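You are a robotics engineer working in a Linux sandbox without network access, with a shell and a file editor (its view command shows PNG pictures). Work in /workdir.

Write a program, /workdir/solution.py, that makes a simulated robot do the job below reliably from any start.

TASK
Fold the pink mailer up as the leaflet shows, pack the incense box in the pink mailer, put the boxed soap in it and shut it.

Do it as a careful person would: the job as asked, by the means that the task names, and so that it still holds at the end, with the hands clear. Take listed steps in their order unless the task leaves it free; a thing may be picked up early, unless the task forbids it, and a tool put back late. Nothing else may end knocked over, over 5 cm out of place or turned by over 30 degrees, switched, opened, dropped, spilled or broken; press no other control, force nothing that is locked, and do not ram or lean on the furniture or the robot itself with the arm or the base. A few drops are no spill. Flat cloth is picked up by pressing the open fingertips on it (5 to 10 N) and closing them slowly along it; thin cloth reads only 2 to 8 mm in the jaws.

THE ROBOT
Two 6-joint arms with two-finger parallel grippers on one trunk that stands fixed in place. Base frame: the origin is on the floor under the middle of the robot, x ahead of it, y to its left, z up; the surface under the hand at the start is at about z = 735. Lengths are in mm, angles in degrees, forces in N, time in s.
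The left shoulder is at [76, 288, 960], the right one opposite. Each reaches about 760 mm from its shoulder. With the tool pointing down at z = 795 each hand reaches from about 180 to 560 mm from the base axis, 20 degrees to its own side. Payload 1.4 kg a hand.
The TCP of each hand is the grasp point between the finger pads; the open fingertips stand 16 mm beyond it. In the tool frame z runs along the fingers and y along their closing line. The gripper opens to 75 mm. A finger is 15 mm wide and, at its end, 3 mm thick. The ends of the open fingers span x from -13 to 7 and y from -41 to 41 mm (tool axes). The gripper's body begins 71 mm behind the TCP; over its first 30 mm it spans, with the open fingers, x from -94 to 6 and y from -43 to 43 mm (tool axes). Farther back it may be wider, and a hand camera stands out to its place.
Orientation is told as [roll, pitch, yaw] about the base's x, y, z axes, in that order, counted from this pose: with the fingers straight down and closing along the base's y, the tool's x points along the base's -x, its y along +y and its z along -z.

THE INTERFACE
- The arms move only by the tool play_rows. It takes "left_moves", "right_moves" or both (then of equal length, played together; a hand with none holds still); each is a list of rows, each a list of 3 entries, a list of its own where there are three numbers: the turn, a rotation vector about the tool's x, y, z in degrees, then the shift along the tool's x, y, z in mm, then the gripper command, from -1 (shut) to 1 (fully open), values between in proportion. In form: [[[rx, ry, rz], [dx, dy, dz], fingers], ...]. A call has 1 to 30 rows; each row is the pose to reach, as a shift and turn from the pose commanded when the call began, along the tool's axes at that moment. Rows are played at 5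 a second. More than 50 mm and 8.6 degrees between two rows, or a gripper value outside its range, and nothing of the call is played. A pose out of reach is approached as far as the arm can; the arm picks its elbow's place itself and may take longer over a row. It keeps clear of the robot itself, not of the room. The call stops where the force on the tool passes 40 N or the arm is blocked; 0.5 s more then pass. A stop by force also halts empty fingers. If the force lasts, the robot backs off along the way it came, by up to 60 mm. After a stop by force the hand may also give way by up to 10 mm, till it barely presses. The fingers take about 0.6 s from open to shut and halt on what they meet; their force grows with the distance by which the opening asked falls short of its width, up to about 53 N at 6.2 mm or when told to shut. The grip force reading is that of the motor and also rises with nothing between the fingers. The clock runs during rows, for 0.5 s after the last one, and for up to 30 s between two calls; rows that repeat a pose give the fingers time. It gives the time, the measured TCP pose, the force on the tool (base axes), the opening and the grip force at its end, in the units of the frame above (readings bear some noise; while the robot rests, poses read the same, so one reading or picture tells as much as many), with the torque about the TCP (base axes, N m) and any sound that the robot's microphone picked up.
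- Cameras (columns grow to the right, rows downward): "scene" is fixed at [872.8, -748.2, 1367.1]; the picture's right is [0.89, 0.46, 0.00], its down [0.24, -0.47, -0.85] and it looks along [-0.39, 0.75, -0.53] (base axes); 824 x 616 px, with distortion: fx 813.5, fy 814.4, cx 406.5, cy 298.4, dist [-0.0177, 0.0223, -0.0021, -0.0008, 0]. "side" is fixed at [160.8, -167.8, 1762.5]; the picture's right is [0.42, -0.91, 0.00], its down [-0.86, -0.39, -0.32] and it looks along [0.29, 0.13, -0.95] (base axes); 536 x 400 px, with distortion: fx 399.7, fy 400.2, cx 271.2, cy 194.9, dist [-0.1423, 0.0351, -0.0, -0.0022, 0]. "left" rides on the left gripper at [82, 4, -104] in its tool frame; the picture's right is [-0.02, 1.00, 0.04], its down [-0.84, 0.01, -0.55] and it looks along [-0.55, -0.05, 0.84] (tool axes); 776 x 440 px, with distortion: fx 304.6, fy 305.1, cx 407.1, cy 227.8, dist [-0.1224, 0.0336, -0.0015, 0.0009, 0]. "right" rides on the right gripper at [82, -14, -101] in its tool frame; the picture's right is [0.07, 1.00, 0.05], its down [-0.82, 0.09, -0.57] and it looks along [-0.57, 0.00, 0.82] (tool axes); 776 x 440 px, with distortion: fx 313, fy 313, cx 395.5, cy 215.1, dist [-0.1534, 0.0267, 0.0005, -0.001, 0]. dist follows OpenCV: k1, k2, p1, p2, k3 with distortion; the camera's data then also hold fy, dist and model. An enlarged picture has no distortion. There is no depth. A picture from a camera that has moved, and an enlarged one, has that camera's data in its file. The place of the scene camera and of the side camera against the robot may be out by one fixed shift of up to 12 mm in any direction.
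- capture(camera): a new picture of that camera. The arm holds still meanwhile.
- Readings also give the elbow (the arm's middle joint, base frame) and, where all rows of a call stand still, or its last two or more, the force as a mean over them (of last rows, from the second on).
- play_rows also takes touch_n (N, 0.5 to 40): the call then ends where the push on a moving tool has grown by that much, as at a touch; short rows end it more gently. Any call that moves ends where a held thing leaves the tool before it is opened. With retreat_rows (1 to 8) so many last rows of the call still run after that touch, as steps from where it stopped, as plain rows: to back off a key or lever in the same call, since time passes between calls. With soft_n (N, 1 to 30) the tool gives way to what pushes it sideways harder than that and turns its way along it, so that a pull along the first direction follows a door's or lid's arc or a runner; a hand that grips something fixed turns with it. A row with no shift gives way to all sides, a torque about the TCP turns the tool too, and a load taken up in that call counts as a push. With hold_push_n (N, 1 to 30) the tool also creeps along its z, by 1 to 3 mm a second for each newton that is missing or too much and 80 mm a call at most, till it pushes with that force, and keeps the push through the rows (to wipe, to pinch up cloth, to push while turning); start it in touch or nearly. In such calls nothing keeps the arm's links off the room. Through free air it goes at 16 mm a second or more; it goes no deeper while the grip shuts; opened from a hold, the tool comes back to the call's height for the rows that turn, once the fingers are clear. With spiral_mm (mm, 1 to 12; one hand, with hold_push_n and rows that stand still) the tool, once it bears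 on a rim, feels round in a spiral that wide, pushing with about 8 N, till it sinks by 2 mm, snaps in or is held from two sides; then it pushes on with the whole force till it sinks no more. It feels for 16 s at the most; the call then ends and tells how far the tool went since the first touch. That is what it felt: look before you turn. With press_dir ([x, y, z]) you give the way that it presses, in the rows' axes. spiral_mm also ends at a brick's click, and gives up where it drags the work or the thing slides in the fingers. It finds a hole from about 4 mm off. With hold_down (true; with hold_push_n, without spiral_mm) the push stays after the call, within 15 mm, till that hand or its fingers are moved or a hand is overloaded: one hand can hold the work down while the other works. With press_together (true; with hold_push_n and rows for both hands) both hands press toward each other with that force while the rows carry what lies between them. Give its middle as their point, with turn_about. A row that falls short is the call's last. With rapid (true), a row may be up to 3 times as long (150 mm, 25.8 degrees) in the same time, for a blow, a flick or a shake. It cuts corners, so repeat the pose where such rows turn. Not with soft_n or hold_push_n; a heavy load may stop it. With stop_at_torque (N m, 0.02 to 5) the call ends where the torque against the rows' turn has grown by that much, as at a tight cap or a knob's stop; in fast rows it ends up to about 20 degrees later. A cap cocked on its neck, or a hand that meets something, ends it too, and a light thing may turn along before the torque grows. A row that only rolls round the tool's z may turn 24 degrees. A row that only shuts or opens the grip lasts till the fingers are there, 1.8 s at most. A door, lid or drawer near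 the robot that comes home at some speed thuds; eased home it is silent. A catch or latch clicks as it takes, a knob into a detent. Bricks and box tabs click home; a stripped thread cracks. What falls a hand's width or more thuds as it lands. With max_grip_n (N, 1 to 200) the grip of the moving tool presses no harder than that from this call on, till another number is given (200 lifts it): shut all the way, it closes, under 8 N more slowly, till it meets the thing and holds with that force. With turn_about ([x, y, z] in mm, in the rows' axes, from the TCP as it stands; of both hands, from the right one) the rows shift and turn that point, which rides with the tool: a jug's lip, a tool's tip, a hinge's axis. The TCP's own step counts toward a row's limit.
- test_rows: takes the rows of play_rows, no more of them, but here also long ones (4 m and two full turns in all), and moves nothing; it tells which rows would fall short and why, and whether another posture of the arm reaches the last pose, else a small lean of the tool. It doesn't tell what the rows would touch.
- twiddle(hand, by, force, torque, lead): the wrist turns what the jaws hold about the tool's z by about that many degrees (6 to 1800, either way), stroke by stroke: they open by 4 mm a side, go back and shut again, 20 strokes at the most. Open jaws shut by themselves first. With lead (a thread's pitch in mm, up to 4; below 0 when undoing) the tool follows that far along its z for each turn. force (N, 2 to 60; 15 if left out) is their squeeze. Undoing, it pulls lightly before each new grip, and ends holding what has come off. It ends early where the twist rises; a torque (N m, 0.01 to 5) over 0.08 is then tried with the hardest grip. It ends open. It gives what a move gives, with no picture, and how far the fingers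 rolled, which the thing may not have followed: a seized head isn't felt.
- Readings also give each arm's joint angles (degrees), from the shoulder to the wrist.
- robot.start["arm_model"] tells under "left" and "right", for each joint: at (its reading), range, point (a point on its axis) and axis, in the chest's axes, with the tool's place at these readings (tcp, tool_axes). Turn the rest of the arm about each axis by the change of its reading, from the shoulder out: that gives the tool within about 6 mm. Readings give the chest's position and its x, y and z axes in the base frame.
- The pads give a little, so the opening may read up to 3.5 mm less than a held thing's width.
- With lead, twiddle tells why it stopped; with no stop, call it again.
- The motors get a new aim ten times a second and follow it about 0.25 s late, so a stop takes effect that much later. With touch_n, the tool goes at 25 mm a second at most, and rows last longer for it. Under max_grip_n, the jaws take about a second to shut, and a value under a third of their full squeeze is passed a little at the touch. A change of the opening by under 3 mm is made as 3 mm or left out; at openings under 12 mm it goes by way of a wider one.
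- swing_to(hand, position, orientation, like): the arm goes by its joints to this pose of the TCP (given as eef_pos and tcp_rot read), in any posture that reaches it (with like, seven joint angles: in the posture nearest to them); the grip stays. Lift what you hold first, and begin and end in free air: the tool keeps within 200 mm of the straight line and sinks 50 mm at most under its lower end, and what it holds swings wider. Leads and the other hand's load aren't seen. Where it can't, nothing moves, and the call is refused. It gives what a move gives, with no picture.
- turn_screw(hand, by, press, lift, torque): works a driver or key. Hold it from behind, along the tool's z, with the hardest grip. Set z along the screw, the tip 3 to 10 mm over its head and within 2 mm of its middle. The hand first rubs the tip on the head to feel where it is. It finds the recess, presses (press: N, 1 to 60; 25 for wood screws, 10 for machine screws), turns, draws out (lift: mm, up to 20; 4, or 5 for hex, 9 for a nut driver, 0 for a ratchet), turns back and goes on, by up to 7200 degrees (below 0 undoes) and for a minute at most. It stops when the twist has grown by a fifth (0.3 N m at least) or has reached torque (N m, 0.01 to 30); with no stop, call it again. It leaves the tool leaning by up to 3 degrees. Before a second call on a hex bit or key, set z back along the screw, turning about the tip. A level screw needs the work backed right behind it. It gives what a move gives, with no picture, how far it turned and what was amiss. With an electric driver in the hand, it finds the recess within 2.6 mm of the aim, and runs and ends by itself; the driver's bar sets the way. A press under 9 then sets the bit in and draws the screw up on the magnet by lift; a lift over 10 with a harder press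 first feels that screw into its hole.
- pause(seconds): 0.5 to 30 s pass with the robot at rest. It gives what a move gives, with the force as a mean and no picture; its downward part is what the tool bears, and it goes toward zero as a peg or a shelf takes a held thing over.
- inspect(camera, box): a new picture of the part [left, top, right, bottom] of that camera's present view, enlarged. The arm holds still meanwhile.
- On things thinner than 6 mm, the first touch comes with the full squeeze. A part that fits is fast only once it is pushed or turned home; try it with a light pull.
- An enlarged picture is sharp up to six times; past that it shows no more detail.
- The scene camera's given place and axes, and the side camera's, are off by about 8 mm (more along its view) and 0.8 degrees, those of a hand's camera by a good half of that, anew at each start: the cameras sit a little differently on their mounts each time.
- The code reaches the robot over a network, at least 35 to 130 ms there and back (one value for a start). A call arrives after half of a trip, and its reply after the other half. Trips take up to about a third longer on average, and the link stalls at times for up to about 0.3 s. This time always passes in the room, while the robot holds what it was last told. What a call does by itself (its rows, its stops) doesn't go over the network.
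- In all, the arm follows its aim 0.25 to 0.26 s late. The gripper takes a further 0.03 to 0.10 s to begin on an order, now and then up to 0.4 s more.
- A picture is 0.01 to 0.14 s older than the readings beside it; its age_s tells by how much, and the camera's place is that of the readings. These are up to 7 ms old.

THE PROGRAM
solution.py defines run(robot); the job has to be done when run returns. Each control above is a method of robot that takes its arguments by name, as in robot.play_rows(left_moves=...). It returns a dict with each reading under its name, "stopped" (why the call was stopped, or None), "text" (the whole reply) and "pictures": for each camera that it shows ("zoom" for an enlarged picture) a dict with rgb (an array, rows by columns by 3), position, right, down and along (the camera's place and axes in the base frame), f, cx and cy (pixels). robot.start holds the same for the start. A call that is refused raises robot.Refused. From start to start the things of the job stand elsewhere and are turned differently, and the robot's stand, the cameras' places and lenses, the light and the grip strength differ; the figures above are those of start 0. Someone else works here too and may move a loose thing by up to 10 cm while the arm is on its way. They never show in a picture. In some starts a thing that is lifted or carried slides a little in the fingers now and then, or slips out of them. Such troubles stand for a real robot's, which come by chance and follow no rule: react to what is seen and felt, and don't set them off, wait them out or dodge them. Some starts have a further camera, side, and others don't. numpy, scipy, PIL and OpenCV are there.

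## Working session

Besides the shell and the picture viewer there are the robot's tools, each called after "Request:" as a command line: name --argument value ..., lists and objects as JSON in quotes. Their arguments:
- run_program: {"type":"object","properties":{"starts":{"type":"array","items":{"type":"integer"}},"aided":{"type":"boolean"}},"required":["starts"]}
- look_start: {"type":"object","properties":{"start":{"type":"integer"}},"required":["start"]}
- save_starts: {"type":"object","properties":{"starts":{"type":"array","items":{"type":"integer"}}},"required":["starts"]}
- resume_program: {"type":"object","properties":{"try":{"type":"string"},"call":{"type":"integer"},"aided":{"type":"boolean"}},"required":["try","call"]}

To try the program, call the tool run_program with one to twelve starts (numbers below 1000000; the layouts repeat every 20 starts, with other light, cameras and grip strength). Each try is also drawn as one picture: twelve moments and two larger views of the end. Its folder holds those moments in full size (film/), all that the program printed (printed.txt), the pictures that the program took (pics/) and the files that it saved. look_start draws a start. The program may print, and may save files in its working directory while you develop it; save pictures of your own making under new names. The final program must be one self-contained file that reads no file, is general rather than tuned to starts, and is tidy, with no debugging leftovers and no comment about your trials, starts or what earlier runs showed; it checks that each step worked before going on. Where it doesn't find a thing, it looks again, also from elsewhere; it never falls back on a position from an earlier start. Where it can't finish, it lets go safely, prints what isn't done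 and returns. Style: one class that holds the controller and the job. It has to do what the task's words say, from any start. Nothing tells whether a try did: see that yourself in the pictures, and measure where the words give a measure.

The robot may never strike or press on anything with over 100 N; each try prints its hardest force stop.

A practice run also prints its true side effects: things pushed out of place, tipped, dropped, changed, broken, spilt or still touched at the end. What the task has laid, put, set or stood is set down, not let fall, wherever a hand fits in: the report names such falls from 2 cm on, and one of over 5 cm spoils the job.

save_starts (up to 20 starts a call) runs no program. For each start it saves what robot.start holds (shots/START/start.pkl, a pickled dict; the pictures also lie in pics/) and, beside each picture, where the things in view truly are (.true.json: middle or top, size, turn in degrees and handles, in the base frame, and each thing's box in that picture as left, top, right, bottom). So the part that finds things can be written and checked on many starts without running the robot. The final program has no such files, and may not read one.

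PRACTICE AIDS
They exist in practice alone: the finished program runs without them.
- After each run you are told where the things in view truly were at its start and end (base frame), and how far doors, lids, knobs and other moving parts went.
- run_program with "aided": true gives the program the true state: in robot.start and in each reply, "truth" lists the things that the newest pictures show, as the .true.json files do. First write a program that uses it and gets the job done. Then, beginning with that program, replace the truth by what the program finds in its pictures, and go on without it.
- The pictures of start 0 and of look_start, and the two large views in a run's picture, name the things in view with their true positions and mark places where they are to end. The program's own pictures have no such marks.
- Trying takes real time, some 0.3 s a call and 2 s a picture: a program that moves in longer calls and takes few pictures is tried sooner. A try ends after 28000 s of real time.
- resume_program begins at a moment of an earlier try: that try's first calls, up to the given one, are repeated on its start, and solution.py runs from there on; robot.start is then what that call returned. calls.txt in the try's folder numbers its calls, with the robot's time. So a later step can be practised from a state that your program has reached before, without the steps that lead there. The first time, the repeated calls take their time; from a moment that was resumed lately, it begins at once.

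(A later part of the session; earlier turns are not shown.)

```bash
cd /workdir; sed -n 1,400p dev/p4_job.py
```

```text
    # ------------------------------------------------------------ stops on the mailer

    def at(self, hand, place, yaw=0.0, lean=(0, 0), opening=0.0, push=(0, 0, 0), finger=0):
        """A stop in the mailer's frame, given for the right hand and mirrored for the left.

        At yaw 0 the gripper's nose points to the lid. With finger, place is that of one finger's end.
        """
        s = SIDE[hand]
        pose = hand_pose(np.multiply(place, (s, 1, 1)), 90 + s * yaw, (s * lean[0], lean[1]))
        offset = s * finger * opening / 2
        return stop(self.mailer @ pose @ frame((0, -offset, 0)), opening,
                    self.mailer[:3, :3] @ np.multiply(push, (s, 1, 1)), offset)

    def on_panel(self, hand, name, folds, place, yaw=0.0, lean=(0, 0), opening=0.0, push=(0, 0, 0), finger=0):
        """Like at(), with place and push given on the flat blank and carried along by the folds."""
        pose = panel_pose(sided("right", name), {sided("right", crease): angle for crease, angle in folds.items()})
        return self.at(hand, carry(pose, place), yaw, lean, opening, pose[:3, :3] @ push, finger)

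    def lag(self, hand):
        """How far the hand stands from its goal, in the mailer's axes as at() takes them."""
        return (self.where(hand) - self.arms[hand].goal)[:3, 3] @ self.mailer[:3, :3] * (SIDE[hand], 1, 1)

    def rise(self, hand, height=110.0):
        """Lets go of any push and lifts the hand straight up to a height."""
        goal = self.arms[hand].goal
        self.go(hand, [stop(goal), stop(frame((0, 0, max(0, height - goal[2, 3]))) @ goal)], 25)

    def approach(self, hand, point, height=110.0, within=1.5):
        """Goes over a stop at a safe height, sets the jaws there, and comes down to it."""
        above = stop(frame((0, 0, max(0, height - point.pose[2, 3]))) @ point.pose, point.opening)
        self.go(hand, above, 35, 200)
        self.go(hand, above)
        self.go(hand, point)
        self.settle(hand, within=within)

    def stand_by(self, hand):
        self.rise(hand)
        self.go(hand, stop(hand_pose((self.mailer[0, 3] - 35, -SIDE[hand] * 240, 125), SIDE[hand] * 30), 0), 35)

    def hold(self, hand, u, v, yaw=0.0, lean=(25, 0), force=24.0):
        """Presses the mailer down on the table."""
        def spot(z, push=0.0):
            return self.at(hand, (u, v, z), yaw, lean, 0, (0, 0, -push))

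        self.rise(hand)
        self.go(hand, [spot(110), spot(12)])
        self.go(hand, [spot(CARD), spot(0, force)], 6)

    def back_off(self):
        """Lets go of the mailer and draws the hands out along their fingers, the upper one first."""
        for hand in sorted(HANDS, key=lambda hand: -self.arms[hand].goal[2, 3]):
            goal, opening = self.arms[hand].goal, min(OPENING, self.width(hand) + 26) if self.width(hand) > 1 else 0
            with suppress(RuntimeError, self.robot.Refused):
                self.go(hand, [stop(goal, opening)] * 4 + [stop(goal @ frame((0, 0, -80)))], 12, 200)
                self.rise(hand)

    # ------------------------------------------------------------ looking

    def look(self, hands, spans=(), reach=12):
        """Finds the mailer's place and the named folds anew, from the fixed cameras and those of some hands."""
        extent = np.concatenate([carry(self.mailer @ panel_pose(name, self.folds), panel.outline) for name, panel in PANELS.items()])
        views = [new_view(*self.zoom(camera, np.r_[extent - 25, extent + 25])) for camera in self.fixed]
        views += [new_view(self.capture(hand), self.camera_pose(hand)) for hand in hands]
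        state = dict(self.folds, x=self.mailer[0, 3], y=self.mailer[1, 3], yaw=heading(self.mailer))
        found = [self.fit(views, state, dict(spans), reach)]
        if not fits(views, found[0]):
            found.append(self.fit(views, state, dict(spans), 120))
        self.folds = max(found, key=partial(merit, views))
        self.mailer = on_table(*(self.folds.pop(key) for key in ("x", "y", "yaw")))

    def survey(self, spans=(), reach=12, hands=HANDS):
        """Looks at the mailer from above its sides."""
        for hand in hands:
            self.rise(hand)
        middle = on_table(*np.clip([*self.mailer[:2, 3], wrapped(heading(self.mailer) + 90) * 0.7], (370, -30, -22), (420, 30, 22)))
        self.move(40, 200, **{hand: [stop(middle @ hand_pose((-60, -s * 160, 170), s * 25, (-10, -s * 30)), OPENING)] * 2
                              for hand, s in SIDE.items() if hand in hands})
        self.look(hands, spans, reach)

    # ------------------------------------------------------------ the items

    def sightings(self, name):
        """Places where an item may lie: where it was left, then wherever a camera shows it."""
        yield self.places.pop(name, None)
        for spot in [None, (400, 360, 200), (480, 200, 230), (300, 480, 150)]:
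            if spot:
                self.move(40, **{hand: stop(hand_pose(np.multiply(spot, (1, -s, 1)), s * 20, (10, 0)), OPENING)
                                 for hand, s in SIDE.items()})
            for camera in (*HANDS, *self.fixed):
                yield self.see_item(camera, name)

    def see_item(self, camera, name):
        return find_item(self.capture(camera), self.camera_pose(camera), ITEMS[name])

    def at_item(self, hand, place, z, opening=OPENING):
        """A stop astride an item, whichever way round suits the wrist; in doubt, the way the hand stands."""
        x, y, _ = place[:3, 3]
        easy = np.degrees(np.arctan2(y + SIDE[hand] * 288, x - 76)) + SIDE[hand] * 10
        easy += np.clip(wrapped(heading(self.arms[hand].goal @ frame(axes=DOWN)) - easy), -9, 9)
        return stop(hand_pose((x, y, z), easy + wrapped(heading(place) - easy, 180)), opening)

    def pick(self, name):
        """Finds an item and closes the nearer hand on it; gives that hand."""
        for place in self.sightings(name):
            if place is None:
                continue
            hand = self.carriers.get(name, "left" if place[1, 3] > self.mailer[1, 3] else "right")
            for _ in range(5):
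                self.rise(hand)
                self.approach(hand, stop(self.at_item(hand, place, 70).pose @ frame(axes=turn((0, 15, 0))), OPENING), within=3)
                guess, place = place, self.see_item(hand, name)
                if place is None:
                    break
                if np.linalg.norm((place - guess)[:2, 3]) < 30:
                    self.approach(hand, self.at_item(hand, place, 30), 30, 1.0)
                    self.go(hand, self.at_item(hand, place, 7), 8)
                    if self.lag(hand)[2] < 6:
                        self.settle(hand, within=1.0)
                        self.jaws(hand, 0, ITEM_GRIP)
                        self.tell("gripped")
                        if self.holds(hand, name):
                            return hand
            self.rise(hand, 200)
        raise RuntimeError(f"the {name} could not be found and picked up")

    def holds(self, hand, name):
        return abs(self.width(hand) - ITEMS[name].size[1]) < 5

    def lay_aside(self, hand, name):
        """Sets the held item down at the hand's side of the table."""
        s, goal = SIDE[hand], frame((0, 0, 8)) @ self.arms[hand].goal
        taken = any(s * place[1, 3] < 0 for place in self.places.values())
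        place = on_table(390 + 100 * taken, -s * 425, s * 60 if s * heading(goal @ frame(axes=DOWN)) > 0 else 0)
        self.go(hand, [stop(goal)] + [self.at_item(hand, place, z, 0) for z in (goal[2, 3], 15)], 15)
        self.go(hand, self.at_item(hand, place, 6, 0), 4)
        arrived = self.holds(hand, name)
        self.tell("aside")
        self.jaws(hand, OPENING)
        self.rise(hand)
        require(arrived, f"the {name} slipped out of the hand")
        self.places[name], self.carriers[name] = place, hand

    def set_aside(self, name):
        """Moves an item out of the room that the folding needs, keeping it just above the table."""
        self.lay_aside(self.pick(name), name)

    # ------------------------------------------------------------ folding

    def fork_front(self, hand, heel):
        """Bends the front wall up: one finger presses behind its crease, the other lifts its edge.

        The flat wall is held by the fingertip's very end, so the first stroke is short.
        """
        def tip(z, lean, force=0.0, width=None):
            point = self.at(hand, (-25, heel, z), 90, (0, lean), width or OPENING, (0, 0.2 * force if width else 0, -force), -1)
            point.opening -= 14 if width else 0
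            return point

        flat = self.folds["front"] < 3
        self.go(hand, tip(13, -4.5))
        self.settle(hand, within=1.0)
        self.go(hand, [tip(4, -4.5), tip(1, -4.5, 24)], 4)
        self.go(hand, tip(1, -4.5, 24, OPENING - 5), 4, 15 if flat else 12)
        self.jaws(hand, OPENING - 19, None)
        width, angle = self.width(hand), 24 if flat else 41
        self.tell("squeezed")
        require(width > 60 or self.folds["front"] > 16, "the outer finger missed the front wall's edge")
        self.go(hand, [tip(1, 0, 24, width), tip(1, 20, 22, width)], 3)
        self.tell("half")
        self.go(hand, tip(1, angle, 22 if flat else 15, width), 3, 15 if flat else 9)
        self.tell("forked")
        self.robot.pause(seconds=3)
        self.go(hand, [tip(1, angle, 13)] * 3 + [tip(40, 22), tip(110, 0)])

    def loosen_front(self, hand):
        """Forks the front wall till it stays up far enough to be pinched; after a vain stroke the fork is set differently."""
        heels, before = cycle([-52, -55, -50, -57]), np.inf
        for _ in range(12):
            self.rise(hand)
            self.go(hand, self.at(hand, (-25, -52, 110), 90, opening=OPENING), grip=200)
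            self.look([hand], {"front": (0, 60)})
            if self.folds["front"] > 26:
                return
            if self.folds["front"] < before + 3:
                heel = next(heels)
            before = self.folds["front"]
            try:
                self.fork_front(hand, heel)
            except RuntimeError:
                self.jaws(hand, OPENING)
        raise RuntimeError("the front wall could not be lifted")

    def at_front(self, hand, v, z, opening, force=0.0, lean=(0, 0)):
        """A stop astride the front wall, told by the end of the inner finger."""
        return self.at(hand, (30, v, z), 90, np.add(lean, self.pinch_lean), opening, (0, 0, -force), -1)

    def astride_front(self, hand, angle, room):
        """A stop with the front wall, at an angle, between the inner finger's end and the outer finger."""
        height = self.pinch_height
        return self.at_front(hand, -56 + room / 7 - height * cos(angle), height * sin(angle) + 2 * cos(angle),
                             min(74, room + (63 - height) * cos(angle)))

    def take_front(self, hand, lean=(0, 0), height=9):
        """Closes the hand on the front wall, which sets the wall upright."""
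        self.pinch_lean, self.pinch_height = lean, height
        angle = self.folds["front"]
        if angle < 42:
            self.draw_up_front(hand)
        else:
            self.approach(hand, self.astride_front(hand, angle, 28), 82, 1.0)
            self.go(hand, [self.astride_front(hand, a, 8) for a in np.linspace(angle, 90, 3 + int(abs(90 - angle) / 4))], 2.5, 30)
        self.go(hand, self.astride_front(hand, 90, 8), 2)
        self.jaws(hand, 0, 30)
        self.tell("pinched")
        require(1 < self.width(hand) < 5 and abs(self.lag(hand)[2]) < 10, "the front wall could not be pinched")
        self.folds["front"] = 90

    def draw_up_front(self, hand):
        """Closes the jaws on a low front wall, with the inner finger holding the floor down."""
        self.approach(hand, self.at_front(hand, -52, 18, 74), 82, 1.0)
        self.go(hand, [self.at_front(hand, -53, 7, 74), self.at_front(hand, -53, 4, 74, 17)], 4)
        for _ in range(10):
            if self.width(hand) < 24:
                break
            point = self.at_front(hand, -54, 4, self.width(hand) - 10, 17)
            point.opening -= 4
            self.go(hand, point, 2.5, 20)

    def leave_front(self, hand, rest):
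        """Lets the front wall spring back to its rest angle and lifts the hand off."""
        opening, z = min(74, 26 + 63 * cos(rest)), self.arms[hand].goal[2, 3] + 1
        self.go(hand, self.at_front(hand, -50, z, opening), 4, 200)
        self.jaws(hand, opening)
        self.go(hand, self.at_front(hand, -50, 82, opening))
        self.folds["front"] = rest

    def slide_mailer(self, hand, goal):
        """With the front wall in the hand, slides the mailer to a new place."""
        grasp = frame((SIDE[hand] * 30, -59, 0))
        begin, way = self.mailer @ grasp, []
        for t in np.linspace(0, 1, 9)[1:]:
            self.mailer = nudged(begin, np.repeat([t * t, t], 3) * difference(goal @ grasp, begin)) @ inverse(grasp)
            way.append(self.at_front(hand, -57, self.pinch_height - 1, 0))
        self.go(hand, way, 10)
        self.settle(hand, within=2)

    def centre_blank(self):
        """Draws the flat blank along with a fingertip till its front wall lies between the hands."""
        for _ in range(8):
            self.survey(reach=30)
            shift = (290 + 62 * self.mailer[0, 0] ** 2, 0, 0) - carry(self.mailer, (0, -90, 0))
            if -18 < shift[0] < 12 and abs(shift[1]) < 45:
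                break
            way = shift / np.linalg.norm(shift)
            shift = way * min(1.15 * np.linalg.norm(shift), 130)
            middle = carry(self.mailer, (0, 15, 1))
            hand = "left" if middle[1] + shift[1] / 2 > 0 else "right"
            spot = hand_pose(middle, SIDE[hand] * 75, 6 * way[:2])
            self.park(OTHER[hand])
            self.approach(hand, stop(frame((0, 0, 12)) @ spot, 0))
            self.go(hand, stop(spot, 0, (0, 0, -8)), 4)
            self.go(hand, stop(frame(shift) @ spot, 0, 4 * way - (0, 0, 8)), 8)
            self.settle(hand, within=6, rounds=2)
            self.tell("dragged")
            self.rise(hand)
            self.mailer = frame(0.8 * shift) @ self.mailer

    def front_hand(self, goal):
        """The hand that reaches the front wall best, both as the mailer lies and at a goal."""
        return "right" if wrapped(heading(self.mailer) + 90) + 1.5 * wrapped(heading(goal) + 90) < 0 else "left"

    def raise_front(self):
        """Gets the front wall up and slides the blank by it to the middle, the lid away from the robot."""
        self.centre_blank()
        goal, hand = on_table(350, 0, -97), self.front_hand(self.mailer)
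        self.park(OTHER[hand])
        self.loosen_front(hand)
        self.take_front(hand)
        self.slide_mailer(hand, goal)
        self.leave_front(hand, 48)
        self.survey({"front": (0, 80)}, 21)
        require(self.folds["front"] > 35 and self.lies_at(goal, 20), "the mailer did not follow the hand")

    def lies_at(self, goal, within):
        return np.all(np.abs(difference(goal, self.mailer)) < np.repeat([within, within / 2], 3))

    def crease_front(self):
        """Bends the front wall far inwards; the pinch is high, or the fingertip would wedge in the crease."""
        def bent(lean, force):
            return self.at_front("left", -59 + 20 * sin(lean), 2 + 20 * cos(lean), 0, force, (0, lean))

        self.folds["front"] = max(42, self.folds["front"])
        self.take_front("left", (28, 0), 22)
        self.go("left", [bent(lean, 3) for lean in (0, 20, 40, 53)], 4)
        self.tell("creased")
        self.robot.pause(seconds=4)
        self.go("left", [bent(25, 2), bent(0, 0)], 6)
        self.leave_front("left", 76)
        self.survey({"front": (30, 100)}, 21)
        require(self.folds["front"] > 70, "the front wall does not stay up")

    def under_lid(self, angle, push=0.0, out=0.0):
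        """A stop of the right hand under the root of the tuck flap, with the back wall at an angle."""
        depth, gap, yaw, *lean = (np.interp(angle, (9, 30, 60, 90, 140), span) for span in (
            (19, 20, 23, 28, 35), (13, 17, 12, 7, 5), (10, 20, 20, 42, 80), (68, 60, 55, 48, 36), (-5, -8, 1, 11, 14)))
        return self.on_panel("right", "tuck", {"back": angle, "lid": 9 * push}, (77.6 - depth + out, 256, -gap),
                             yaw, lean, 0, (-0.5 * push * (angle < 80), 0, push))

    def raise_back(self, begin, end):
        for a in np.linspace(begin, end, 6)[1:]:
            self.go("right", self.under_lid(a, min(1.1, (a - begin) / 20)), 10)
            self.tell("a%d" % a)
        self.robot.pause(seconds=4)
        self.go("right", [self.under_lid(a) for a in np.linspace(end, 0.42 * end, 6)[1:]], 15)
        self.folds["back"] = SET * end

    def lift_back(self):
        """The left hand tips the blank up by its front wall, so that the right one gets under the lid."""
        def tipped(share):
            return self.at_front("left", -59, 8 + 63 * share, 0, 0, (14 * share, -6 - 16 * share))

        self.place_mailer(on_table(359, -3, -98), 11)
        self.stand_by("right")
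        self.take_front("left", (20, 0))
        self.approach("right", self.under_lid(9, out=90), within=1)
        self.go("left", tipped(1), 5)
        self.snap("tipped")
        require(self.width("left") > 1, "the mailer slipped out of the hand")
        self.go("right", self.under_lid(9), 8)
        self.settle("right", within=1.5)
        self.snap("under", ["right"])
        self.go("left", tipped(0), 5)
        self.leave_front("left", 72)
        self.tell("resting")
        self.hold("left", 40, 0, 70, (18, -16), 18)
        self.tell("held")
        self.raise_back(9, 80)

    def fold_back(self):
        """Raises the back wall, then bends it far inwards with the blank held by a side."""
        if self.folds["back"] < 30:
            self.lift_back()
        else:
            self.approach("right", self.under_lid(self.folds["back"] - 14, out=110), 200)
            self.go("right", self.under_lid(self.folds["back"] - 14), 15)
        self.hold("left", 150, -15, 0, (35, 0))
        self.raise_back(self.folds["back"] - 12, 137)
        self.go("right", self.under_lid(57, out=110))
        self.survey({"back": (0, 100), "front": (50, 90), "lid": (-5, 20)}, 21)
        require(self.folds["back"] > 66, "the back wall does not stay up")

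    def beside(self, hand, point, out, up):
        return stop(frame(self.mailer[:3, :3] @ (SIDE[hand] * out, 0, up)) @ point.pose, 0)

    def sweep(self, hand, tip, name, far, push):
        """Pushes a flap far inwards with a fingertip, so that it springs back to about square."""
        self.go(hand, [self.beside(hand, tip(0, gap=22), *way) for way in [(70, 40), (30, 5), (0, 0)]])
        self.settle(hand, within=2)
        self.go(hand, [tip(angle, push) for angle in np.linspace(0, far, 7)], 7)
        self.robot.pause(seconds=4)
        self.snap("over")
        self.go(hand, [tip(share * far) for share in (0.8, 0.62, 0.45)], 12)
        self.go(hand, self.beside(hand, tip(0.42 * far), 75, 40))
        self.folds[name] = SET * far

    def fold_ear(self, hand, wall, least):
        """Folds an ear in; a wall that isn't held leans along with it."""
        def tip(angle, push=0.0, gap=3.0):
            upright = self.folds[wall]
            leaning = (upright, 90, 88, 76) if upright < 84 else [upright] * 4
            folds = {wall: np.interp(angle, (0, 30, 90, 140), leaning), wall + " ear": angle}
            v, yaw, lean = (86, -90, np.interp(angle, (30, 100), (0, -17))) if wall == "back" else (-86, -80, 0)
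            return self.on_panel(hand, wall + " ear", folds, (132, v, -gap), yaw, (38, lean), 0, (0, 0, push))

        name = f"{hand} {wall} ear"
        for far in (148, 154, 160):
            if self.folds[name] < least:
                self.sweep(hand, tip, name, far, 1.4)
                self.survey({name: (0, 110), **({wall: (56, 96)} if self.folds[wall] != 90 else {})}, hands=[hand])
        require(self.folds[name] >= least - 3, f"the {name} does not stay folded")

    def fold_left_ears(self):
        self.stand_by("left")
        self.take_front("right", (36, 0))
        self.slide_mailer("right", on_table(415, 0, -90))
        self.survey({"back": (60, 96)}, 15, ["left"])
        for wall in ("back", "front"):
            self.fold_ear("left", wall, 77)
        self.leave_front("right", 78)
        self.survey({"front": (56, 96), "back": (56, 96)})

    def at_side(self, hand, z, opening, force=0.0, tilt=0.0, v=9.0):
        """A stop astride the ears or the side wall, with the mailer tilted about that side's foot."""
        point = self.at(hand, (90 + opening / 15, v, z), 0, (0, -36), opening, (0, 0, -force))
        point.pose = about(carry(self.mailer, (SIDE[hand] * 93, 0, 0)), SIDE[hand] * tilt * self.mailer[:3, 1]) @ point.pose
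        return point

    def square_walls(self, hand):
        """Sets the back and the front upright; the other hand keeps them so by pinching both its ears."""
        def tip(angle, u=116.0, push=0.0):
```

```bash
cd /workdir; sed -n 400,760p dev/p4_job.py
```

```text
        def tip(angle, u=116.0, push=0.0):
            folds = {"back": angle, "lid": self.folds["lid"] + 2}
            return self.on_panel(hand, "wing", folds, (u, 180, -6), -90, (50, 0), 0, (0, 0, push))

        other = OTHER[hand]
        self.approach(other, self.at_side(other, 16, 44))
        self.go(other, self.at_side(other, 6, 22, 6), 4)
        behind = self.folds["back"] - 10
        self.go(hand, [tip(behind, 175), tip(behind)], 20)
        self.go(hand, [tip(80, push=0.3), tip(85.3, push=0.3)], 6)
        self.settle(hand, within=1.0)
        self.tell("pushed")
        self.go(other, [self.at_side(other, 9, 0)] * 5, 4, 25)
        self.go(other, [self.at_side(other, 6, 0, 10)] * 2, 4, 6)
        self.snap("clamped")
        self.go(hand, [tip(75), tip(75, 175)])
        self.folds["back"] = 88
        self.stand_by(hand)
        self.take_front(hand, (36, -2))
        self.go(other, [self.at_side(other, 6, 0, 10)] * 3, 4, 30)
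        self.leave_front(hand, 88)
        self.survey({"front": (60, 96), "back": (60, 96), "lid": (-5, 20)}, hands=[hand])
        require(min(self.folds["front"], self.folds["back"]) > 81, "the front and back walls do not stand upright")

    def straighten_lid(self, hand):
        """Pushes the lid back, so that the side walls pass in front of its wings."""
        def tip(lid, u=55.0, push=0.0):
            return self.on_panel(hand, "lid", dict(back=self.folds["back"], lid=lid), (u, 220, CARD + 3), 80, (45, -35), 0, (0, 0, -push))

        ahead = self.folds["lid"] + 12
        self.go(hand, [tip(ahead + 15, 120), tip(ahead)])
        self.go(hand, tip(-6, push=0.6), 5)
        self.robot.pause(seconds=3)
        self.tell("straight")
        self.go(hand, [tip(ahead), tip(ahead + 15, 120)], 12)
        self.survey({"back": (70, 96), "lid": (-5, 20)}, hands=[hand])

    def astride(self, hand, down, lean, outside):
        """A stop with one finger behind the outer wall and one on the inner wall, which slopes down by an angle."""
        u, z = 87 - 45 * cos(down) - 1.5 * sin(down), 70 - 45 * sin(down) + 1.5 * cos(down)
        return self.at(hand, (u, 25, z), 0, (lean, -47), (outside - u) / cos(lean), (0, 0, -2.5 * cos(down) - 1), 1)

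    def under_side(self, hand, outer, top, inner, push=0.0, lean=50.0, opening=0.0, out=0.0):
        """A stop with the back of the inner finger under the end of the side's three panels."""
        slant = max(0, 99 - lean - outer - top - inner)
        return self.on_panel(hand, "inner", dict(outer=outer, top=top, inner=inner),
                             (224.5 - 16 * cos(slant) + out, np.interp(outer, (30, 85), (-20, 25)), -16 * sin(slant)), 0,
                             (lean, np.interp(outer, (0, 85), (-10, -47))), opening,
                             (-1.2 * push * sin(slant), 0, push), 1)

    def lift_side(self, hand):
        other = OTHER[hand]
        self.approach(hand, self.under_side(hand, 3, 3, 3, out=32))
        self.go(other, self.at_side(other, 9, 0, 0, 7), 3)
        self.tell("tilted")
        self.go(hand, self.under_side(hand, 3, 3, 3, out=-2), 5)
        self.go(other, self.at_side(other, 7, 0, 8, -1), 3)
        self.tell("down")
        for way in [(18, 9, 8, 1.2), (40, 6, 6, 1), (65, 6, 6, 1), (89, 7, 7, 1, 45)]:
            self.go(hand, self.under_side(hand, *way), 7)
            self.tell(str(way[:3]))

    def lock_side(self, hand):
        """Rolls the side's end over the ears and squeezes the two walls together till both tabs have clicked."""
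        def deep(u, z, opening, force=0.0):
            return self.at(hand, (u, 25, z), 0, (0, -47), opening, (0, 0, -force))

        for way in [(91, 20, 16, 2, 40, 64), (91, 46, 15, 2, 32, 66)]:
            self.go(hand, self.under_side(hand, *way), 7)
            self.tell(str(way[:3]))
        rolling = [self.astride(hand, *way) for way in [(0, 26, 99), (15, 22, 96), (35, 18, 95), (55, 10, 95)]]
        for point in rolling:
            self.go(hand, point, 4, 10)
            self.tell("rolling")
        self.clicks = 0
        for _ in range(6):
            self.go(hand, deep(78, 16, 38), 3)
            self.settle(hand, within=3)
            self.tell("low")
            self.go(hand, [deep(*way) for way in [(81, 17, 28), (85, 18, 19), (89, 18, 10), (90, 18, 0)] for _ in range(3)], 3, 30)
            self.tell("squeezed")
            for force in (0, 12, 22):
                self.go(hand, [deep(88, 15, opening, force) for opening in (0, 12, 12, 12, 0, 0)], 3)
                self.tell("eased")
                if self.clicks >= 2:
                    self.folds.update({f"{hand} {name}": 90 for name in ("outer", "top", "inner", "front ear", "back ear")})
                    self.go(hand, [deep(89, 18, 30)] * 2)
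                    return
        self.go(hand, [deep(78, 16, 38)] + rolling[::-1], 4)
        raise RuntimeError(f"the {hand} side's tabs did not click")

    def leave_side(self, hand):
        self.go(hand, [self.at_side(hand, 12, 32)] * 3 + [self.at_side(hand, 85, 32, v=-12)], grip=200)
        self.stand_by(hand)

    def fold_right_side(self):
        """Ends with both hands still on the mailer, to keep its walls upright for the other side."""
        self.square_walls("right")
        for wall in ("back", "front"):
            self.fold_ear("right", wall, 84)
        self.straighten_lid("right")
        self.stand_by("right")
        self.lift_side("right")
        self.lock_side("right")

    def fold_left_side(self):
        holding = self.arms["right"].goal[2, 3] < 40
        self.approach("right", self.at_side("right", 11, 30), 0 if holding else 110, 2)
        self.go("right", [self.at_side("right", 9, 0)] * 5, 4, 30)
        if holding:
            self.leave_side("left")
        self.survey(hands=["left"])
        self.stand_by("left")
        self.lift_side("left")
        self.lock_side("left")
        for hand in HANDS:
            self.leave_side(hand)
        self.folds.update(front=89, back=89)
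        self.survey({"lid": (-4, 20)})

    # ------------------------------------------------------------ packing

    def place_mailer(self, goal, within=10, height=9):
        """Slides the mailer to a place by its front wall, unless it lies there."""
        if not self.lies_at(goal, within):
            hand, rest = self.front_hand(goal), self.folds["front"]
            self.rise(OTHER[hand])
            self.park(OTHER[hand])
            self.take_front(hand, (25, 0), height)
            self.slide_mailer(hand, goal)
            self.leave_front(hand, rest)
            self.survey({"lid": (-4, 20)})
            require(self.lies_at(goal, 25), "the mailer did not follow the hand")

    def by_the_trunk(self, hand, out, z):
        """A stop on the way between the hand's side of the table and the mailer's front."""
        return stop(hand_pose((300, -SIDE[hand] * out, z), SIDE[hand] * 85), 0)

    def over_floor(self, hand):
        return self.at(hand, (6, -20, 90), 90)

    def lies_inside(self, hand, name):
        self.approach(hand, self.over_floor(hand), 90, 3)
        self.snap("inside", [hand])
        share = share_inside(self.capture(hand), self.camera_pose(hand), self.mailer, name)
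        self.note("inside", share, self.true_items())
        return share > 0.55

    def put_in(self, hand, name, v, lean):
        """Fetches an item and lays it across the floor with its middle at v."""
        def spot(z, opening=0.0):
            return self.at(hand, (6, v, z), 90, (0, lean), opening)

        def bring(way, speed):
            self.go(hand, way, speed)
            require(self.holds(hand, name), f"the {name} slipped out of the hand")

        self.park(*HANDS)
        self.pick(name)
        try:
            self.rise(hand, 20)
            bring(self.by_the_trunk(hand, 260, 22), 18)
            self.look(HANDS)
            bring([self.by_the_trunk(hand, 140, 90), self.at(hand, (90, -25, 90), 90), self.over_floor(hand)], 18)
            bring(spot(35), 10)
            self.settle(hand, within=1)
            bring(spot(9), 4)
            self.snap("down")
            require(self.lag(hand)[2] < 25, f"the {name} does not go down to the floor")
        except RuntimeError:
            if self.holds(hand, name):
                self.rise(hand, 90)
                self.lay_aside(hand, name)
            raise
        opening = ITEMS[name].size[1] + 5
        self.go(hand, [spot(10, opening)] * 3 + [spot(40, opening)], 10, 200)

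    def push_back(self, hand):
        """Pushes what lies on the floor towards the back wall, where the open hand doesn't fit."""
        self.go(hand, [self.at(hand, (6, -30, z), 90) for z in (40, 40, 40, 11)], 10)
        self.go(hand, self.at(hand, (6, 8, 11), 90, (10, -18), 0, (0, 0.5, 0)), 4)
        self.tell("pushed")
        self.go(hand, self.at(hand, (6, -2, 14), 90, (10, -15)))

    def pack(self, name):
        """Packs an item; the mailer is turned first, so that the wrist clears the lid."""
        hand, first = self.carriers[name], name == "incense box"
        self.place_mailer(on_table(415, 0, -90 - SIDE[hand] * 40), height=PACKED_PINCH)
        beside, packed = self.at(hand, (100, -45, 100), 70), False
        if name not in self.places:
            self.park(*HANDS)
            self.go(hand, [self.by_the_trunk(hand, 140, 100), beside])
            packed = self.lies_inside(hand, name)
            if not packed:
                self.go(hand, [beside, self.by_the_trunk(hand, 140, 100)])
        if not packed:
            self.put_in(hand, name, *((4, -4) if first else (-17, 0)))
        if first:
            self.push_back(hand)
        require(self.lies_inside(hand, name), f"the {name} does not lie in the mailer")
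        self.go(hand, beside)
        self.survey({"lid": (-4, 20)})

    # ------------------------------------------------------------ shutting

    def fold_wing(self, hand):
        """Folds a wing in; a short first sweep breaks its crease."""
        def tip(angle, push=0.0, gap=3.0):
            folds = dict(back=self.folds["back"], lid=self.folds["lid"] + 2 * push * cos(angle), wing=angle)
            return self.on_panel(hand, "wing", folds, (124, 176, -gap), -90, (38, np.interp(angle, (30, 100), (0, -17))),
                                 0, (0, 0, push))

        name = f"{hand} wing"
        if self.folds[name] >= 86:
            return
        self.place_mailer(on_table(415, 0, -90), height=PACKED_PINCH)
        self.take_front(OTHER[hand], (36, 0), PACKED_PINCH)
        for more in (0, 0, 5, 10):
            if self.folds[name] < 86:
                far = more + (85 if self.folds[name] < 13 else 162)
                self.sweep(hand, tip, name, far, 2.2)
                self.survey({"lid": (-4, 20), name: (0, 0.64 * far)}, hands=[hand])
        self.leave_front(OTHER[hand], 89)
        self.survey({"lid": (-4, 20)})
        require(self.folds[name] > 83, f"the {name} does not stay folded")

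    def at_tuck(self, lid, tuck, opening=0.0, out=0.0, push=(0, 0, 0)):
        """A stop of the right hand astride the tuck flap."""
        point = self.on_panel("right", "tuck", dict(back=90), (48 + out, 262 + 0.8 * out, CARD / 2), 90, (50, 0), opening)
        upright, folded = (self.mailer @ panel_pose("tuck", dict(back=90, lid=k * lid, tuck=k * tuck)) for k in (0, 1))
        return stop(folded @ inverse(upright) @ point.pose, opening, self.mailer[:3, :3] @ push)

    def fold_tuck(self):
        """Twists the tuck flap forward while the left hand backs the mailer."""
        def behind(gap, push=0.0):
            return self.at("left", (3, 67 + gap, 38), 0, (65, 7), 0, (0, -push, 0))

        lid = self.folds["lid"]
        way = [self.at("left", (190, 60, 110), 0, (35, 0)), self.at("left", (130, 95, 50), 0, (65, 7)), behind(25), behind(12)]
        self.move(30, 200, left=way, right=[self.at_tuck(lid, 0, 40, 90), self.at_tuck(lid, 0, 40, 45)])
        self.settle(*HANDS, within=1.5)
        self.move(10, 40, left=behind(0), right=[self.at_tuck(lid, 0, 40)] + [self.at_tuck(lid, 0)] * 5)
        self.tell("pinched")
        self.move(5, left=behind(0, 0.5), right=[self.at_tuck(lid - 3, a - lid, push=(0, 1.2, -2)) for a in (25, 50, 90)])
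        self.robot.pause(seconds=4)
        self.tell("twisted")
        self.move(8, left=behind(0), right=[self.at_tuck(lid + 2, 46, opening) for opening in (0, 30, 30, 30)])
        self.move(left=way[::-1], right=self.at_tuck(lid + 2, 46, 30, 70))
        self.folds["tuck"] = 45
        self.survey({"lid": (-4, 24), "tuck": (0, 70)})
        require(self.folds["tuck"] >= 35, "the tuck flap does not stay folded")

    def over_hinge(self, lid, press=0.0, brace=0.0, gap=0.0):
        """A stop of the left hand with one finger behind the back wall and the other on the lid."""
        pose = panel_pose("lid", dict(back=90, lid=lid))
        front = carry(pose, (0, 182, -4 - gap))
        _, run, drop = (0, 62 + gap, 54 + gap / 2) - front
        return self.at("left", front, 90, (50, -np.degrees(np.arctan2(drop, run))), min(OPENING, np.hypot(run, drop)),
                       press * pose[:3, 2] - (0, brace, 0), 1)

    def on_tuck(self, lid, tuck, push=0.0, drag=0.0, gap=2.5):
        return self.on_panel("right", "tuck", dict(back=90, lid=lid, tuck=tuck), (4, 276, -gap), 80, (25, -24), 0, (0, drag, push))

    def lower_lid(self):
        """Brings the lid half down with a fingertip on the tuck flap."""
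        lid, tuck = self.folds["lid"], self.folds["tuck"]
        self.go("right", [self.at("right", (100, -60, 235), 80, (40, -35)), self.on_tuck(lid, tuck, gap=25)], 25, 200)
        self.settle("right", within=1.5)
        for lower, bend, push in [(0, 0, 0), (12, 5, 1.3), (21, 18, 2.3), (34, 22, 2.3), (60, 24, 2.3)]:
            self.go("right", self.on_tuck(min(lid + lower, max(lid, 50)), tuck + bend, push), 5)
            self.tell("lower")
        self.folds.update(lid=max(lid, 45), tuck=tuck + 33)
        self.look(["left"], {"lid": (-4, 94), "tuck": (0, 116)})
        require(self.folds["lid"] > 36, "the lid does not come down")

    def steady_lid(self, lid):
        self.go("left", [self.at("left", (150, 60, 150), 70, (45, 20), 75)] + [self.over_hinge(lid, gap=gap) for gap in (30, 8)], 25, 200)
        self.settle("left", within=1)
        self.go("left", [self.over_hinge(lid, 0.5)] * 3, 4)

    def tuck_in(self):
        """The left hand steadies the lid while the right one bends the tuck flap in behind the front wall."""
        half = max(self.folds["lid"], 50)
        self.steady_lid(half)
        self.tell("over")
        for tuck in (85, 100):
            self.move(4, right=self.on_tuck(half, tuck, 3.6), left=self.over_hinge(half, 0.5, 1.3))
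            self.tell("t%d" % tuck)
        self.settle(*HANDS, within=1, rounds=2)
        for lid in np.linspace(half + 3, 67, 3):
            self.move(3, right=self.on_tuck(lid, 112, 3.6, 0.5), left=self.over_hinge(lid, 1.5, 1.3))
            self.settle(*HANDS, within=1, rounds=2)
            self.snap("l%d" % lid, ("right",))
        self.move(3, right=self.on_tuck(67, 100, gap=6), left=self.over_hinge(72, 4))
        self.go("right", [self.on_tuck(67, 100, gap=18), self.at("right", (150, -90, 95), 40, (26, -20))], 15)

    def shut_lid(self):
        if self.folds["lid"] < 20:
            for hand in HANDS:
                self.fold_wing(hand)
            self.place_mailer(on_table(420, 0, -71), height=PACKED_PINCH)
            if self.folds["tuck"] < 35:
                self.fold_tuck()
        if self.folds["lid"] < 66:
            self.lower_lid()
            self.tuck_in()
        else:
            self.steady_lid(self.folds["lid"])
        self.go("left", [self.over_hinge(*way) for way in [(80, 4), (88, 5), (90, 10)]], 3)
        self.robot.pause(seconds=4)
        self.tell("pressed")
        self.rise("left", 150)
        self.robot.pause(seconds=3)
        self.folds.update(lid=90, tuck=90)
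        self.survey({"lid": (-4, 94)})
        require(self.folds["lid"] > 85, "the lid does not stay shut")

    # ------------------------------------------------------------ the whole job

    def attempt(self, title, step, loose):
        """Does a step; after a failure it backs off, looks at the loose folds anew and tries again."""
        for again in range(4):
            try:
                if again:
                    self.back_off()
                    self.survey(dict.fromkeys(loose, (-4, 110)), 30)
                step()
                return True
            except (RuntimeError, self.robot.Refused) as trouble:
                print(f"{title}: {trouble}")
                self.failed(title, trouble)
        return False

    def run(self):
        def sides(hand, *names):
            return ["front", "back", "lid"] + [f"{hand} {name}" for name in names]

        steps = [("finding the mailer", self.calibrate, []),
                 *((f"moving the {name} aside", partial(self.set_aside, name), []) for name in ITEMS),
                 ("raising the front wall", self.raise_front, ["front"]),
                 ("creasing the front wall", self.crease_front, ["front"]),
                 ("folding the back wall", self.fold_back, ["back", "front", "lid"]),
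                 ("folding the left ears", self.fold_left_ears, sides("left", "back ear", "front ear")),
                 ("folding the right side", self.fold_right_side, sides("right", "outer", "top", "inner", "back ear", "front ear")),
                 ("folding the left side", self.fold_left_side, sides("left", "outer", "top", "inner")),
                 *((f"packing the {name}", partial(self.pack, name), ["lid"]) for name in ITEMS),
                 *((f"folding the {hand} wing", partial(self.fold_wing, hand), ["lid", f"{hand} wing"]) for hand in HANDS),
                 ("shutting the lid", self.shut_lid, ["lid", "tuck", "left wing", "right wing"])]
        while steps and self.attempt(*steps[0]):
            del steps[0]
        if steps:
            self.back_off()
            print("Not done: " + ", ".join(title for title, *_ in steps))
        with suppress(RuntimeError, self.robot.Refused):
            self.park(*HANDS)
```

```bash
cd /workdir; for s in 73 62 72 67; do echo "=== $s"; grep -n -B14 -A6 "^FAILED" runs/068_start$s/log.txt | cut -c1-230; done
```

```text
=== 73
21-== mark aside2 call 96 t 106.2
22-look9 x 340(+1) y -22(-1) yaw -51(+1)
23-dragged [385, 44, 744] y-54 t0 | L -34.2,113.4,3.3 e 3.8,2.6,2.3 F 2,-3,6 w0.0 g43
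24-look10 x 383(+1) y 50(+0) yaw -53(+1)
25-look11 x 383(+1) y 50(-0) yaw -53(+1) front 0(+0)
26-squeezed [384, 44, 744] y-54 t0 | L 24.0,-89.6,-1.0 e -1.0,-2.7,0.8 F -0,-3,24 w68.0 g14
27-half F:24 | L 24.1,-84.6,11.7 e -0.9,-0.6,-1.0 F -0,-4,22 w66.0 g12
28-forked F:29 | L 24.1,-83.2,13.7 e -0.9,-0.1,-1.1 F -3,-5,22 w65.6 g10
29-look12 x 382(+1) y 48(-1) yaw -53(+1) front 11(+0)
30-squeezed [382, 43, 744] y-54 t0 F:11 | L 24.6,-88.9,-0.9 e -0.4,-2.1,0.9 F -0,-2,23 w67.3 g13
31-half F:35 | L 24.9,-83.4,11.1 e -0.1,0.2,-1.4 F 0,-4,22 w65.3 g10
32-forked [386, 45, 744] y-54 t0 F:54 | L 26.0,-76.1,20.6 e 1.0,1.3,-2.4 F 1,-3,14 w58.1 g8
33-look13 x 384(+1) y 50(-1) yaw -53(+1) front 27(-0)
34-pinched [407, 58, 744] y-53 t0 F:84 | L -24.6,-41.0,25.7 e 5.4,17.9,16.7 F -1,2,6 w2.4 g29
35:FAILED raising the front wall :: the front wall could not be pinched [('raise_front', 1127), ('take_front', 1064), ('require', 531)]
36-fail! F:84
37-== mark fail1 call 179 t 213.3
38-look16 x 418(-4) y 80(+3) yaw -55(-1) front 47(+2)
39-look17 x 422(+0) y 77(-0) yaw -54(-0)
40-dragged [396, 49, 744] y-55 t0 F:45 | L 0.1,-35.7,2.8 e 3.1,0.9,1.8 F -0,3,9 w0.0 g43
41-look18 x 392(+1) y 53(+0) yaw -54(+1)
=== 62
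50-under [359, -7, 792] y-98 t10 | L -31.9,-63.8,68.0 e -1.9,-4.8,-3.0 F -0,-0,-0 w2.4 g26 | R 58.1,256.4,17.9 e -0.5,0.5,-0.1 F 0,-1,0 w0.0 g44
51-resting [363, -17, 743] y-96 t0 F:78 Rbe:1 Ro:2? Rw:1 | L -29.6,-74.3,84.6 e 0.4,-1.6,2.6 F 1,0,-2 w45.4 g0
52-held Ro:0 | L -39.7,-3.9,2.3 e 0.3,-3.9,2.3 F -1,-2,21 w0.0 g39
53-a23 | R 53.9,239.7,79.3 e -4.0,-2.2,1.8 F -0,3,-1 w0.0 g44
54-a37 | R 52.9,207.6,128.8 e -4.0,-5.0,2.2 F -1,2,-0 w0.0 g44
55-a51 | R 51.8,168.7,163.8 e -3.7,-6.5,2.3 F -1,-3,0 w0.0 g44
56-a65 | R 51.1,123.3,185.9 e -2.5,-6.8,0.2 F -1,6,1 w0.0 g44
57-a80 | R 51.0,71.6,194.9 e -0.2,-8.7,-2.6 F -1,-3,-1 w0.0 g44
58-a53 [364, -18, 743] y-96 t0 | L -150.1,-13.5,-0.9 e -0.1,1.5,-0.9 F -2,1,26 w0.0 g38 | R 51.9,164.7,166.7 e -3.3,-5.4,1.7 F -1,0,0 w0.0 g43
59-a74 | R 48.5,93.6,193.9 e -3.7,-6.4,-0.6 F 0,-2,-1 w0.0 g44
60-a95 | R 49.9,20.4,193.2 e 1.0,-5.6,-2.6 F 0,1,1 w0.0 g44
61-a116 Rt:1 | R 47.9,-46.0,167.4 e 2.0,-4.4,-3.4 F 0,2,0 w0.0 g44
62-a137 | R 47.2,-98.9,120.7 e 4.2,-3.2,-2.5 F -1,2,-1 w0.0 g44
63-look22 x 359(-1) y -13(-0) yaw -95(+1) back 0(+0) front 79(+1) lid 0(+0)
64:FAILED folding the back wall :: the back wall does not stay up [('fold_back', 1199), ('require', 531)]
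65-fail! F:78 Lfe:-1 Rfe:-2 Rbe:1 Rt:1 Ri:1 Rw:1? | L -166.6,-55.2,171.0 e 1.8,-2.0,1.0 F -0,1,-0 w75.0 g0 | R 150.7,-48.5,168.6 e -0.8,-1.2,-1.4 F -0,1,1 w75.0 g0
66-== mark fail1 call 297 t 404.9
67-look25 x 359(-1) y -12(+0) yaw -95(+1) back 0(+0) front 81(+3) lid 0(+0)
68-pinched [365, -19, 743] y-96 t0 F:89 | L -29.4,-57.6,10.0 e 0.6,1.3,1.0 F 0,-0,0 w2.2 g30 | R 229.2,-13.9,124.7 e -0.7,-0.5,-0.3 F 0,-1,0 w0.0 g43
69-tipped [361, -22, 799] y-101 t15 F:60 | L -34.2,-60.6,66.9 e -4.2,-1.6,-4.1 F 0,0,-1 w2.2 g30 | R 148.7,254.3,12.6 e 0.1,-1.5,-5.4 F 0,-1,0 w0.0 g42
70-under [362, -21, 803] y-100 t13 F:63 Lw:1 | R 58.9,256.4,18.1 e 0.3,0.5,0.1 F 2,-5,1 w0.0 g42
=== 72
10-item3 left incense box [2.2 0.4 0.3]
11-gripped | L -311.3,-66.7,7.4 e -0.1,1.2,0.4 F -0,0,0 w35.1 g12
12-aside | L -360.3,-53.7,7.1 e 0.1,0.5,1.1 F 0,-0,2 w35.1 g12
13-aside1! | L -361.7,-53.5,109.4 e -1.2,0.7,-0.6 F 0,0,-0 w74.9 g0
14-== mark aside1 call 76 t 83.2
15-item5 left boxed soap None
16-item6 right boxed soap [-0.6  1.5  0.1]
17-item7 right boxed soap [-1.2  2.3  0.1]
18-gripped | R 282.4,103.0,7.8 e 1.4,1.0,0.8 F 1,-1,0 w45.6 g12
19-aside | R 470.2,137.4,7.3 e 2.7,-0.5,1.3 F -0,-2,2 w45.6 g11
20-aside2! | R 468.8,139.0,110.2 e 1.2,1.1,0.2 F -1,1,-0 w74.9 g0
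21-== mark aside2 call 97 t 109.6
22-look9 x 361(+0) y 61(-1) yaw -103(-0)
23-dragged [383, -9, 744] y-100 t0 | L 84.5,58.2,3.8 e -1.6,0.2,2.8 F -5,-2,10 w0.0 g38
24:FAILED raising the front wall :: the left arm can't follow its way [('raise_front', 1123), ('centre_blank', 1114), ('rise', 875), ('go', 690)]
25-fail! [383, -10, 744] y-100 t0 | L 83.1,56.8,6.0 e -3.1,-0.3,2.2 F 0,0,2 w0.0 g38
26-== mark fail1 call 115 t 131.0
27-look12 x 389(+10) y 46(+59) yaw -101(-1) front -1(-1)
28-look13 x 390(+10) y 47(+59) yaw -99(+1)
29-dragged [377, -70, 744] y-99 t0 | L 73.5,16.3,4.1 e 1.8,0.2,3.1 F -3,1,9 w0.0 g38
30-look14 x 383(+10) y -7(+66) yaw -97(+2)
=== 67
3-calibration [0.7 0.3 0.6 0.2 0.4 0.1 0.8 1.1 0.5 0.3 1.4 2.9 1.4] [0.17, -0.48, -4.01, 366.07, 134.04, -53.98, 0.1, -0.35, 0.01, -0.48, -0.05, 1.78, 0.1, 0.05, 0.02, 0.29, 0.37, 0.3, 1.0, -3.68, 0.01, 0.1, -0.43, -0.2, 0.52, 1.5
4-scene 485 8.4 1.02
5-side 507 17.11 1.28
6-off [-1.9 -2. ]
7-cal! [368, 136, 744] y-54 t0
8-== mark cal call 55 t 56.2
9-item2 left incense box [ 0.7  2.7 -0.3]
10-item3 left incense box [ 2.1 -0.7 -0.3]
11-gripped | L -209.8,128.5,6.9 e -1.3,1.5,-0.1 F 0,-1,0 w35.0 g14
12-aside | L -223.1,192.0,6.9 e -1.9,1.5,0.9 F 0,1,1 w35.0 g13
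13-aside1! | L -223.8,193.8,111.0 e -2.5,3.3,1.0 F 0,-0,-1 w75.1 g0
14-== mark aside1 call 77 t 84.0
15-item5 left boxed soap [-176.8  532.     4.8]
16-  ! 82 play_rows {'left hand out of reach, approached as far as the arm can': "row 1 (row 1: the arm would meet the robot's body; short by 4.0 mm a
17:FAILED moving the boxed soap aside :: a pose is out of reach [('set_aside', 994), ('pick', 959), ('approach', 882), ('go', 690)]
18-fail! | L -178.4,-61.0,95.3 e -0.1,0.9,0.0 F -1,0,-0 w75.1 g0
19-== mark fail1 call 86 t 90.5
20-look8 x 366(+0) y 134(+0) yaw -54(+0)
21-item9 left boxed soap None
22-item10 right boxed soap None
23-item11 scene boxed soap [-1.4  0.8  0.3]
```

```bash
cd /workdir; sed -n 22,62p runs/068_start72/log.txt | cut -c1-200; cat dev/lk.py; python3 dev/lk.py 068_start72 12
```

```text
look9 x 361(+0) y 61(-1) yaw -103(-0)
dragged [383, -9, 744] y-100 t0 | L 84.5,58.2,3.8 e -1.6,0.2,2.8 F -5,-2,10 w0.0 g38
FAILED raising the front wall :: the left arm can't follow its way [('raise_front', 1123), ('centre_blank', 1114), ('rise', 875), ('go', 690)]
fail! [383, -10, 744] y-100 t0 | L 83.1,56.8,6.0 e -3.1,-0.3,2.2 F 0,0,2 w0.0 g38
== mark fail1 call 115 t 131.0
look12 x 389(+10) y 46(+59) yaw -101(-1) front -1(-1)
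look13 x 390(+10) y 47(+59) yaw -99(+1)
dragged [377, -70, 744] y-99 t0 | L 73.5,16.3,4.1 e 1.8,0.2,3.1 F -3,1,9 w0.0 g38
look14 x 383(+10) y -7(+66) yaw -97(+2)
look15 x 373(-0) y -73(+1) yaw -99(+0)
dragged [381, -23, 744] y-100 t0 | R -66.6,8.8,3.5 e 1.5,-3.9,2.5 F 3,-1,10 w0.0 g37
look16 x 378(-0) y -25(-1) yaw -100(-0)
look17 x 378(-0) y -25(-1) yaw -100(-0) front 1(+1)
squeezed [381, -22, 744] y-100 t0 | R -25.6,-88.5,-0.5 e -0.6,-1.6,1.3 F 1,-4,25 w70.6 g14
half F:24 | R -25.9,-83.0,12.9 e -0.9,2.1,-0.2 F 1,-6,23 w68.6 g11
forked [383, -22, 744] y-100 t0 F:8 | R -26.3,-76.9,12.2 e -1.3,7.3,-3.2 F -2,-2,24 w55.8 g0
look18 x 379(-0) y -25(-1) yaw -100(-0) front 9(+1)
squeezed [381, -21, 744] y-100 t0 | R -24.0,-90.5,-0.4 e 1.0,-3.6,1.4 F -1,-4,23 w67.5 g13
half F:32 | R -24.1,-84.8,12.5 e 0.9,-1.1,-0.0 F 1,-5,25 w65.1 g10
forked [387, -22, 744] y-100 t0 F:44 | R -24.4,-77.3,20.5 e 0.6,0.2,-2.7 F -1,-4,13 w58.5 g7
look19 x 384(+0) y -26(-0) yaw -100(-0) front 20(-0)
squeezed [385, -22, 744] y-100 t0 F:20 | R -24.0,-88.9,-0.2 e 1.0,-2.0,1.5 F -0,-4,24 w63.2 g12
half [387, -22, 744] y-100 t0 F:45 | R -24.4,-83.4,11.3 e 0.6,-1.7,-0.5 F 0,-5,22 w55.8 g13
forked [389, -23, 744] y-101 t0 F:64 | R -24.7,-76.7,20.2 e 0.3,-0.8,-1.6 F -1,-4,12 w51.9 g9
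look20 x 385(-0) y -27(-1) yaw -101(+0) front 32(-1)
pinched [394, -25, 747] y-101 t3 F:86 B:2 | R 31.4,-54.9,9.6 e 1.4,3.9,0.6 F -0,0,1 w2.3 g28
look21 x 358(+0) y 1(-1) yaw -97(+0) front 48(-1)
front! [362, 4, 744] y-97 t0 F:49 | L -160.7,-50.1,170.9 e -2.2,4.2,0.9 F -0,0,0 w74.9 g0 | R 158.6,-44.0,171.3 e -2.7,-1.5,1.3 F -1,0,1 w74.1 g0
== mark front call 243 t 313.1
  ! 248 play_rows {'stopped': 'stopped in row 20 (left hand): the held thing left the tool; the commanded pose is now the measured one'}
pinched [376, 0, 746] y-96 t1 F:86 B:1 | L -26.6,-48.6,26.6 e 3.4,10.3,4.6 F -1,-1,1 w2.3 g28 | R 157.5,-44.6,172.1 e -3.8,-2.1,2.1 F -0,-0,-0 w74.1 g0
creased [373, 2, 744] y-95 t0 F:136 B:0 Lfe:-1 Rfe:-1 | L -28.7,-33.4,16.8 e 1.3,9.7,2.7 F 2,-1,2 w2.3 g29
look23 x 363(-0) y -2(-1) yaw -96(-0) front 78(-0)
crease! [367, 1, 744] y-96 t0 F:78 Lfe:-1 Rfe:-1 | L -163.8,-55.4,170.9 e -1.7,2.4,0.9 F -0,0,-1 w74.9 g0
== mark crease call 268 t 353.2
pinched [370, 2, 745] y-96 t0 F:90 | L -30.5,-56.6,9.8 e -0.5,2.3,0.8 F -0,0,-0 w2.3 g28 | R 236.5,-8.6,126.0 e -3.6,-0.7,1.0 F -0,-0,-1 w0.0 g43
tipped [370, -3, 789] y-99 t12 F:61 | L -33.6,-60.0,67.7 e -3.6,-1.0,-3.3 F 0,1,-1 w2.3 g27 | R 148.9,258.0,19.8 e 0.3,2.2,1.8 F 1,1,-0 w0.0 g42
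under [372, 0, 793] y-99 t10 F:65 | R 58.1,256.9,20.7 e -0.5,1.0,2.7 F -0,-1,0 w0.0 g42
resting [373, -2, 749] y-95 t5 F:78 B:2 lid:1 Lo:1 | L -31.3,-69.9,81.4 e -1.3,2.8,-0.6 F 0,-0,-2 w45.6 g0
held [373, -2, 744] y-94 t0 B:7 lid:5 | L -42.6,-2.9,2.3 e -2.6,-2.9,2.3 F -1,-1,23 w0.0 g39
a23 B:17 lid:10 | R 63.5,241.6,67.0 e 5.6,-0.3,-10.5 F 1,4,-2 w0.0 g42
exec(open('/workdir/dev/lib.py').read())
import sys
d=lookload(glob.glob('/workdir/runs/%s*/look%03d.pkl'%(sys.argv[1],int(sys.argv[2])))[0]);V=d['views'];t={**d['fit'],**{k:d['true'][k] for k in d['spans']}}
print(agreement(V,d['fit']),agreement(V,t),[[round(merit([v],x)) for v in V] for x in (d['fit'],t)])
tile([cv2.resize(overlay(v,x),(520,360),interpolation=cv2.INTER_AREA) for x in (d['fit'],t) for v in V],len(V),k=min(1,2.6/len(V)))
(np.float64(3079.4476480358744), np.float64(10899.714235422773)) (np.float64(3074.231821047454), np.float64(10893.823877942876)) [[-33, 47, 83, 40], [-36, 45, 86, 39]]
```

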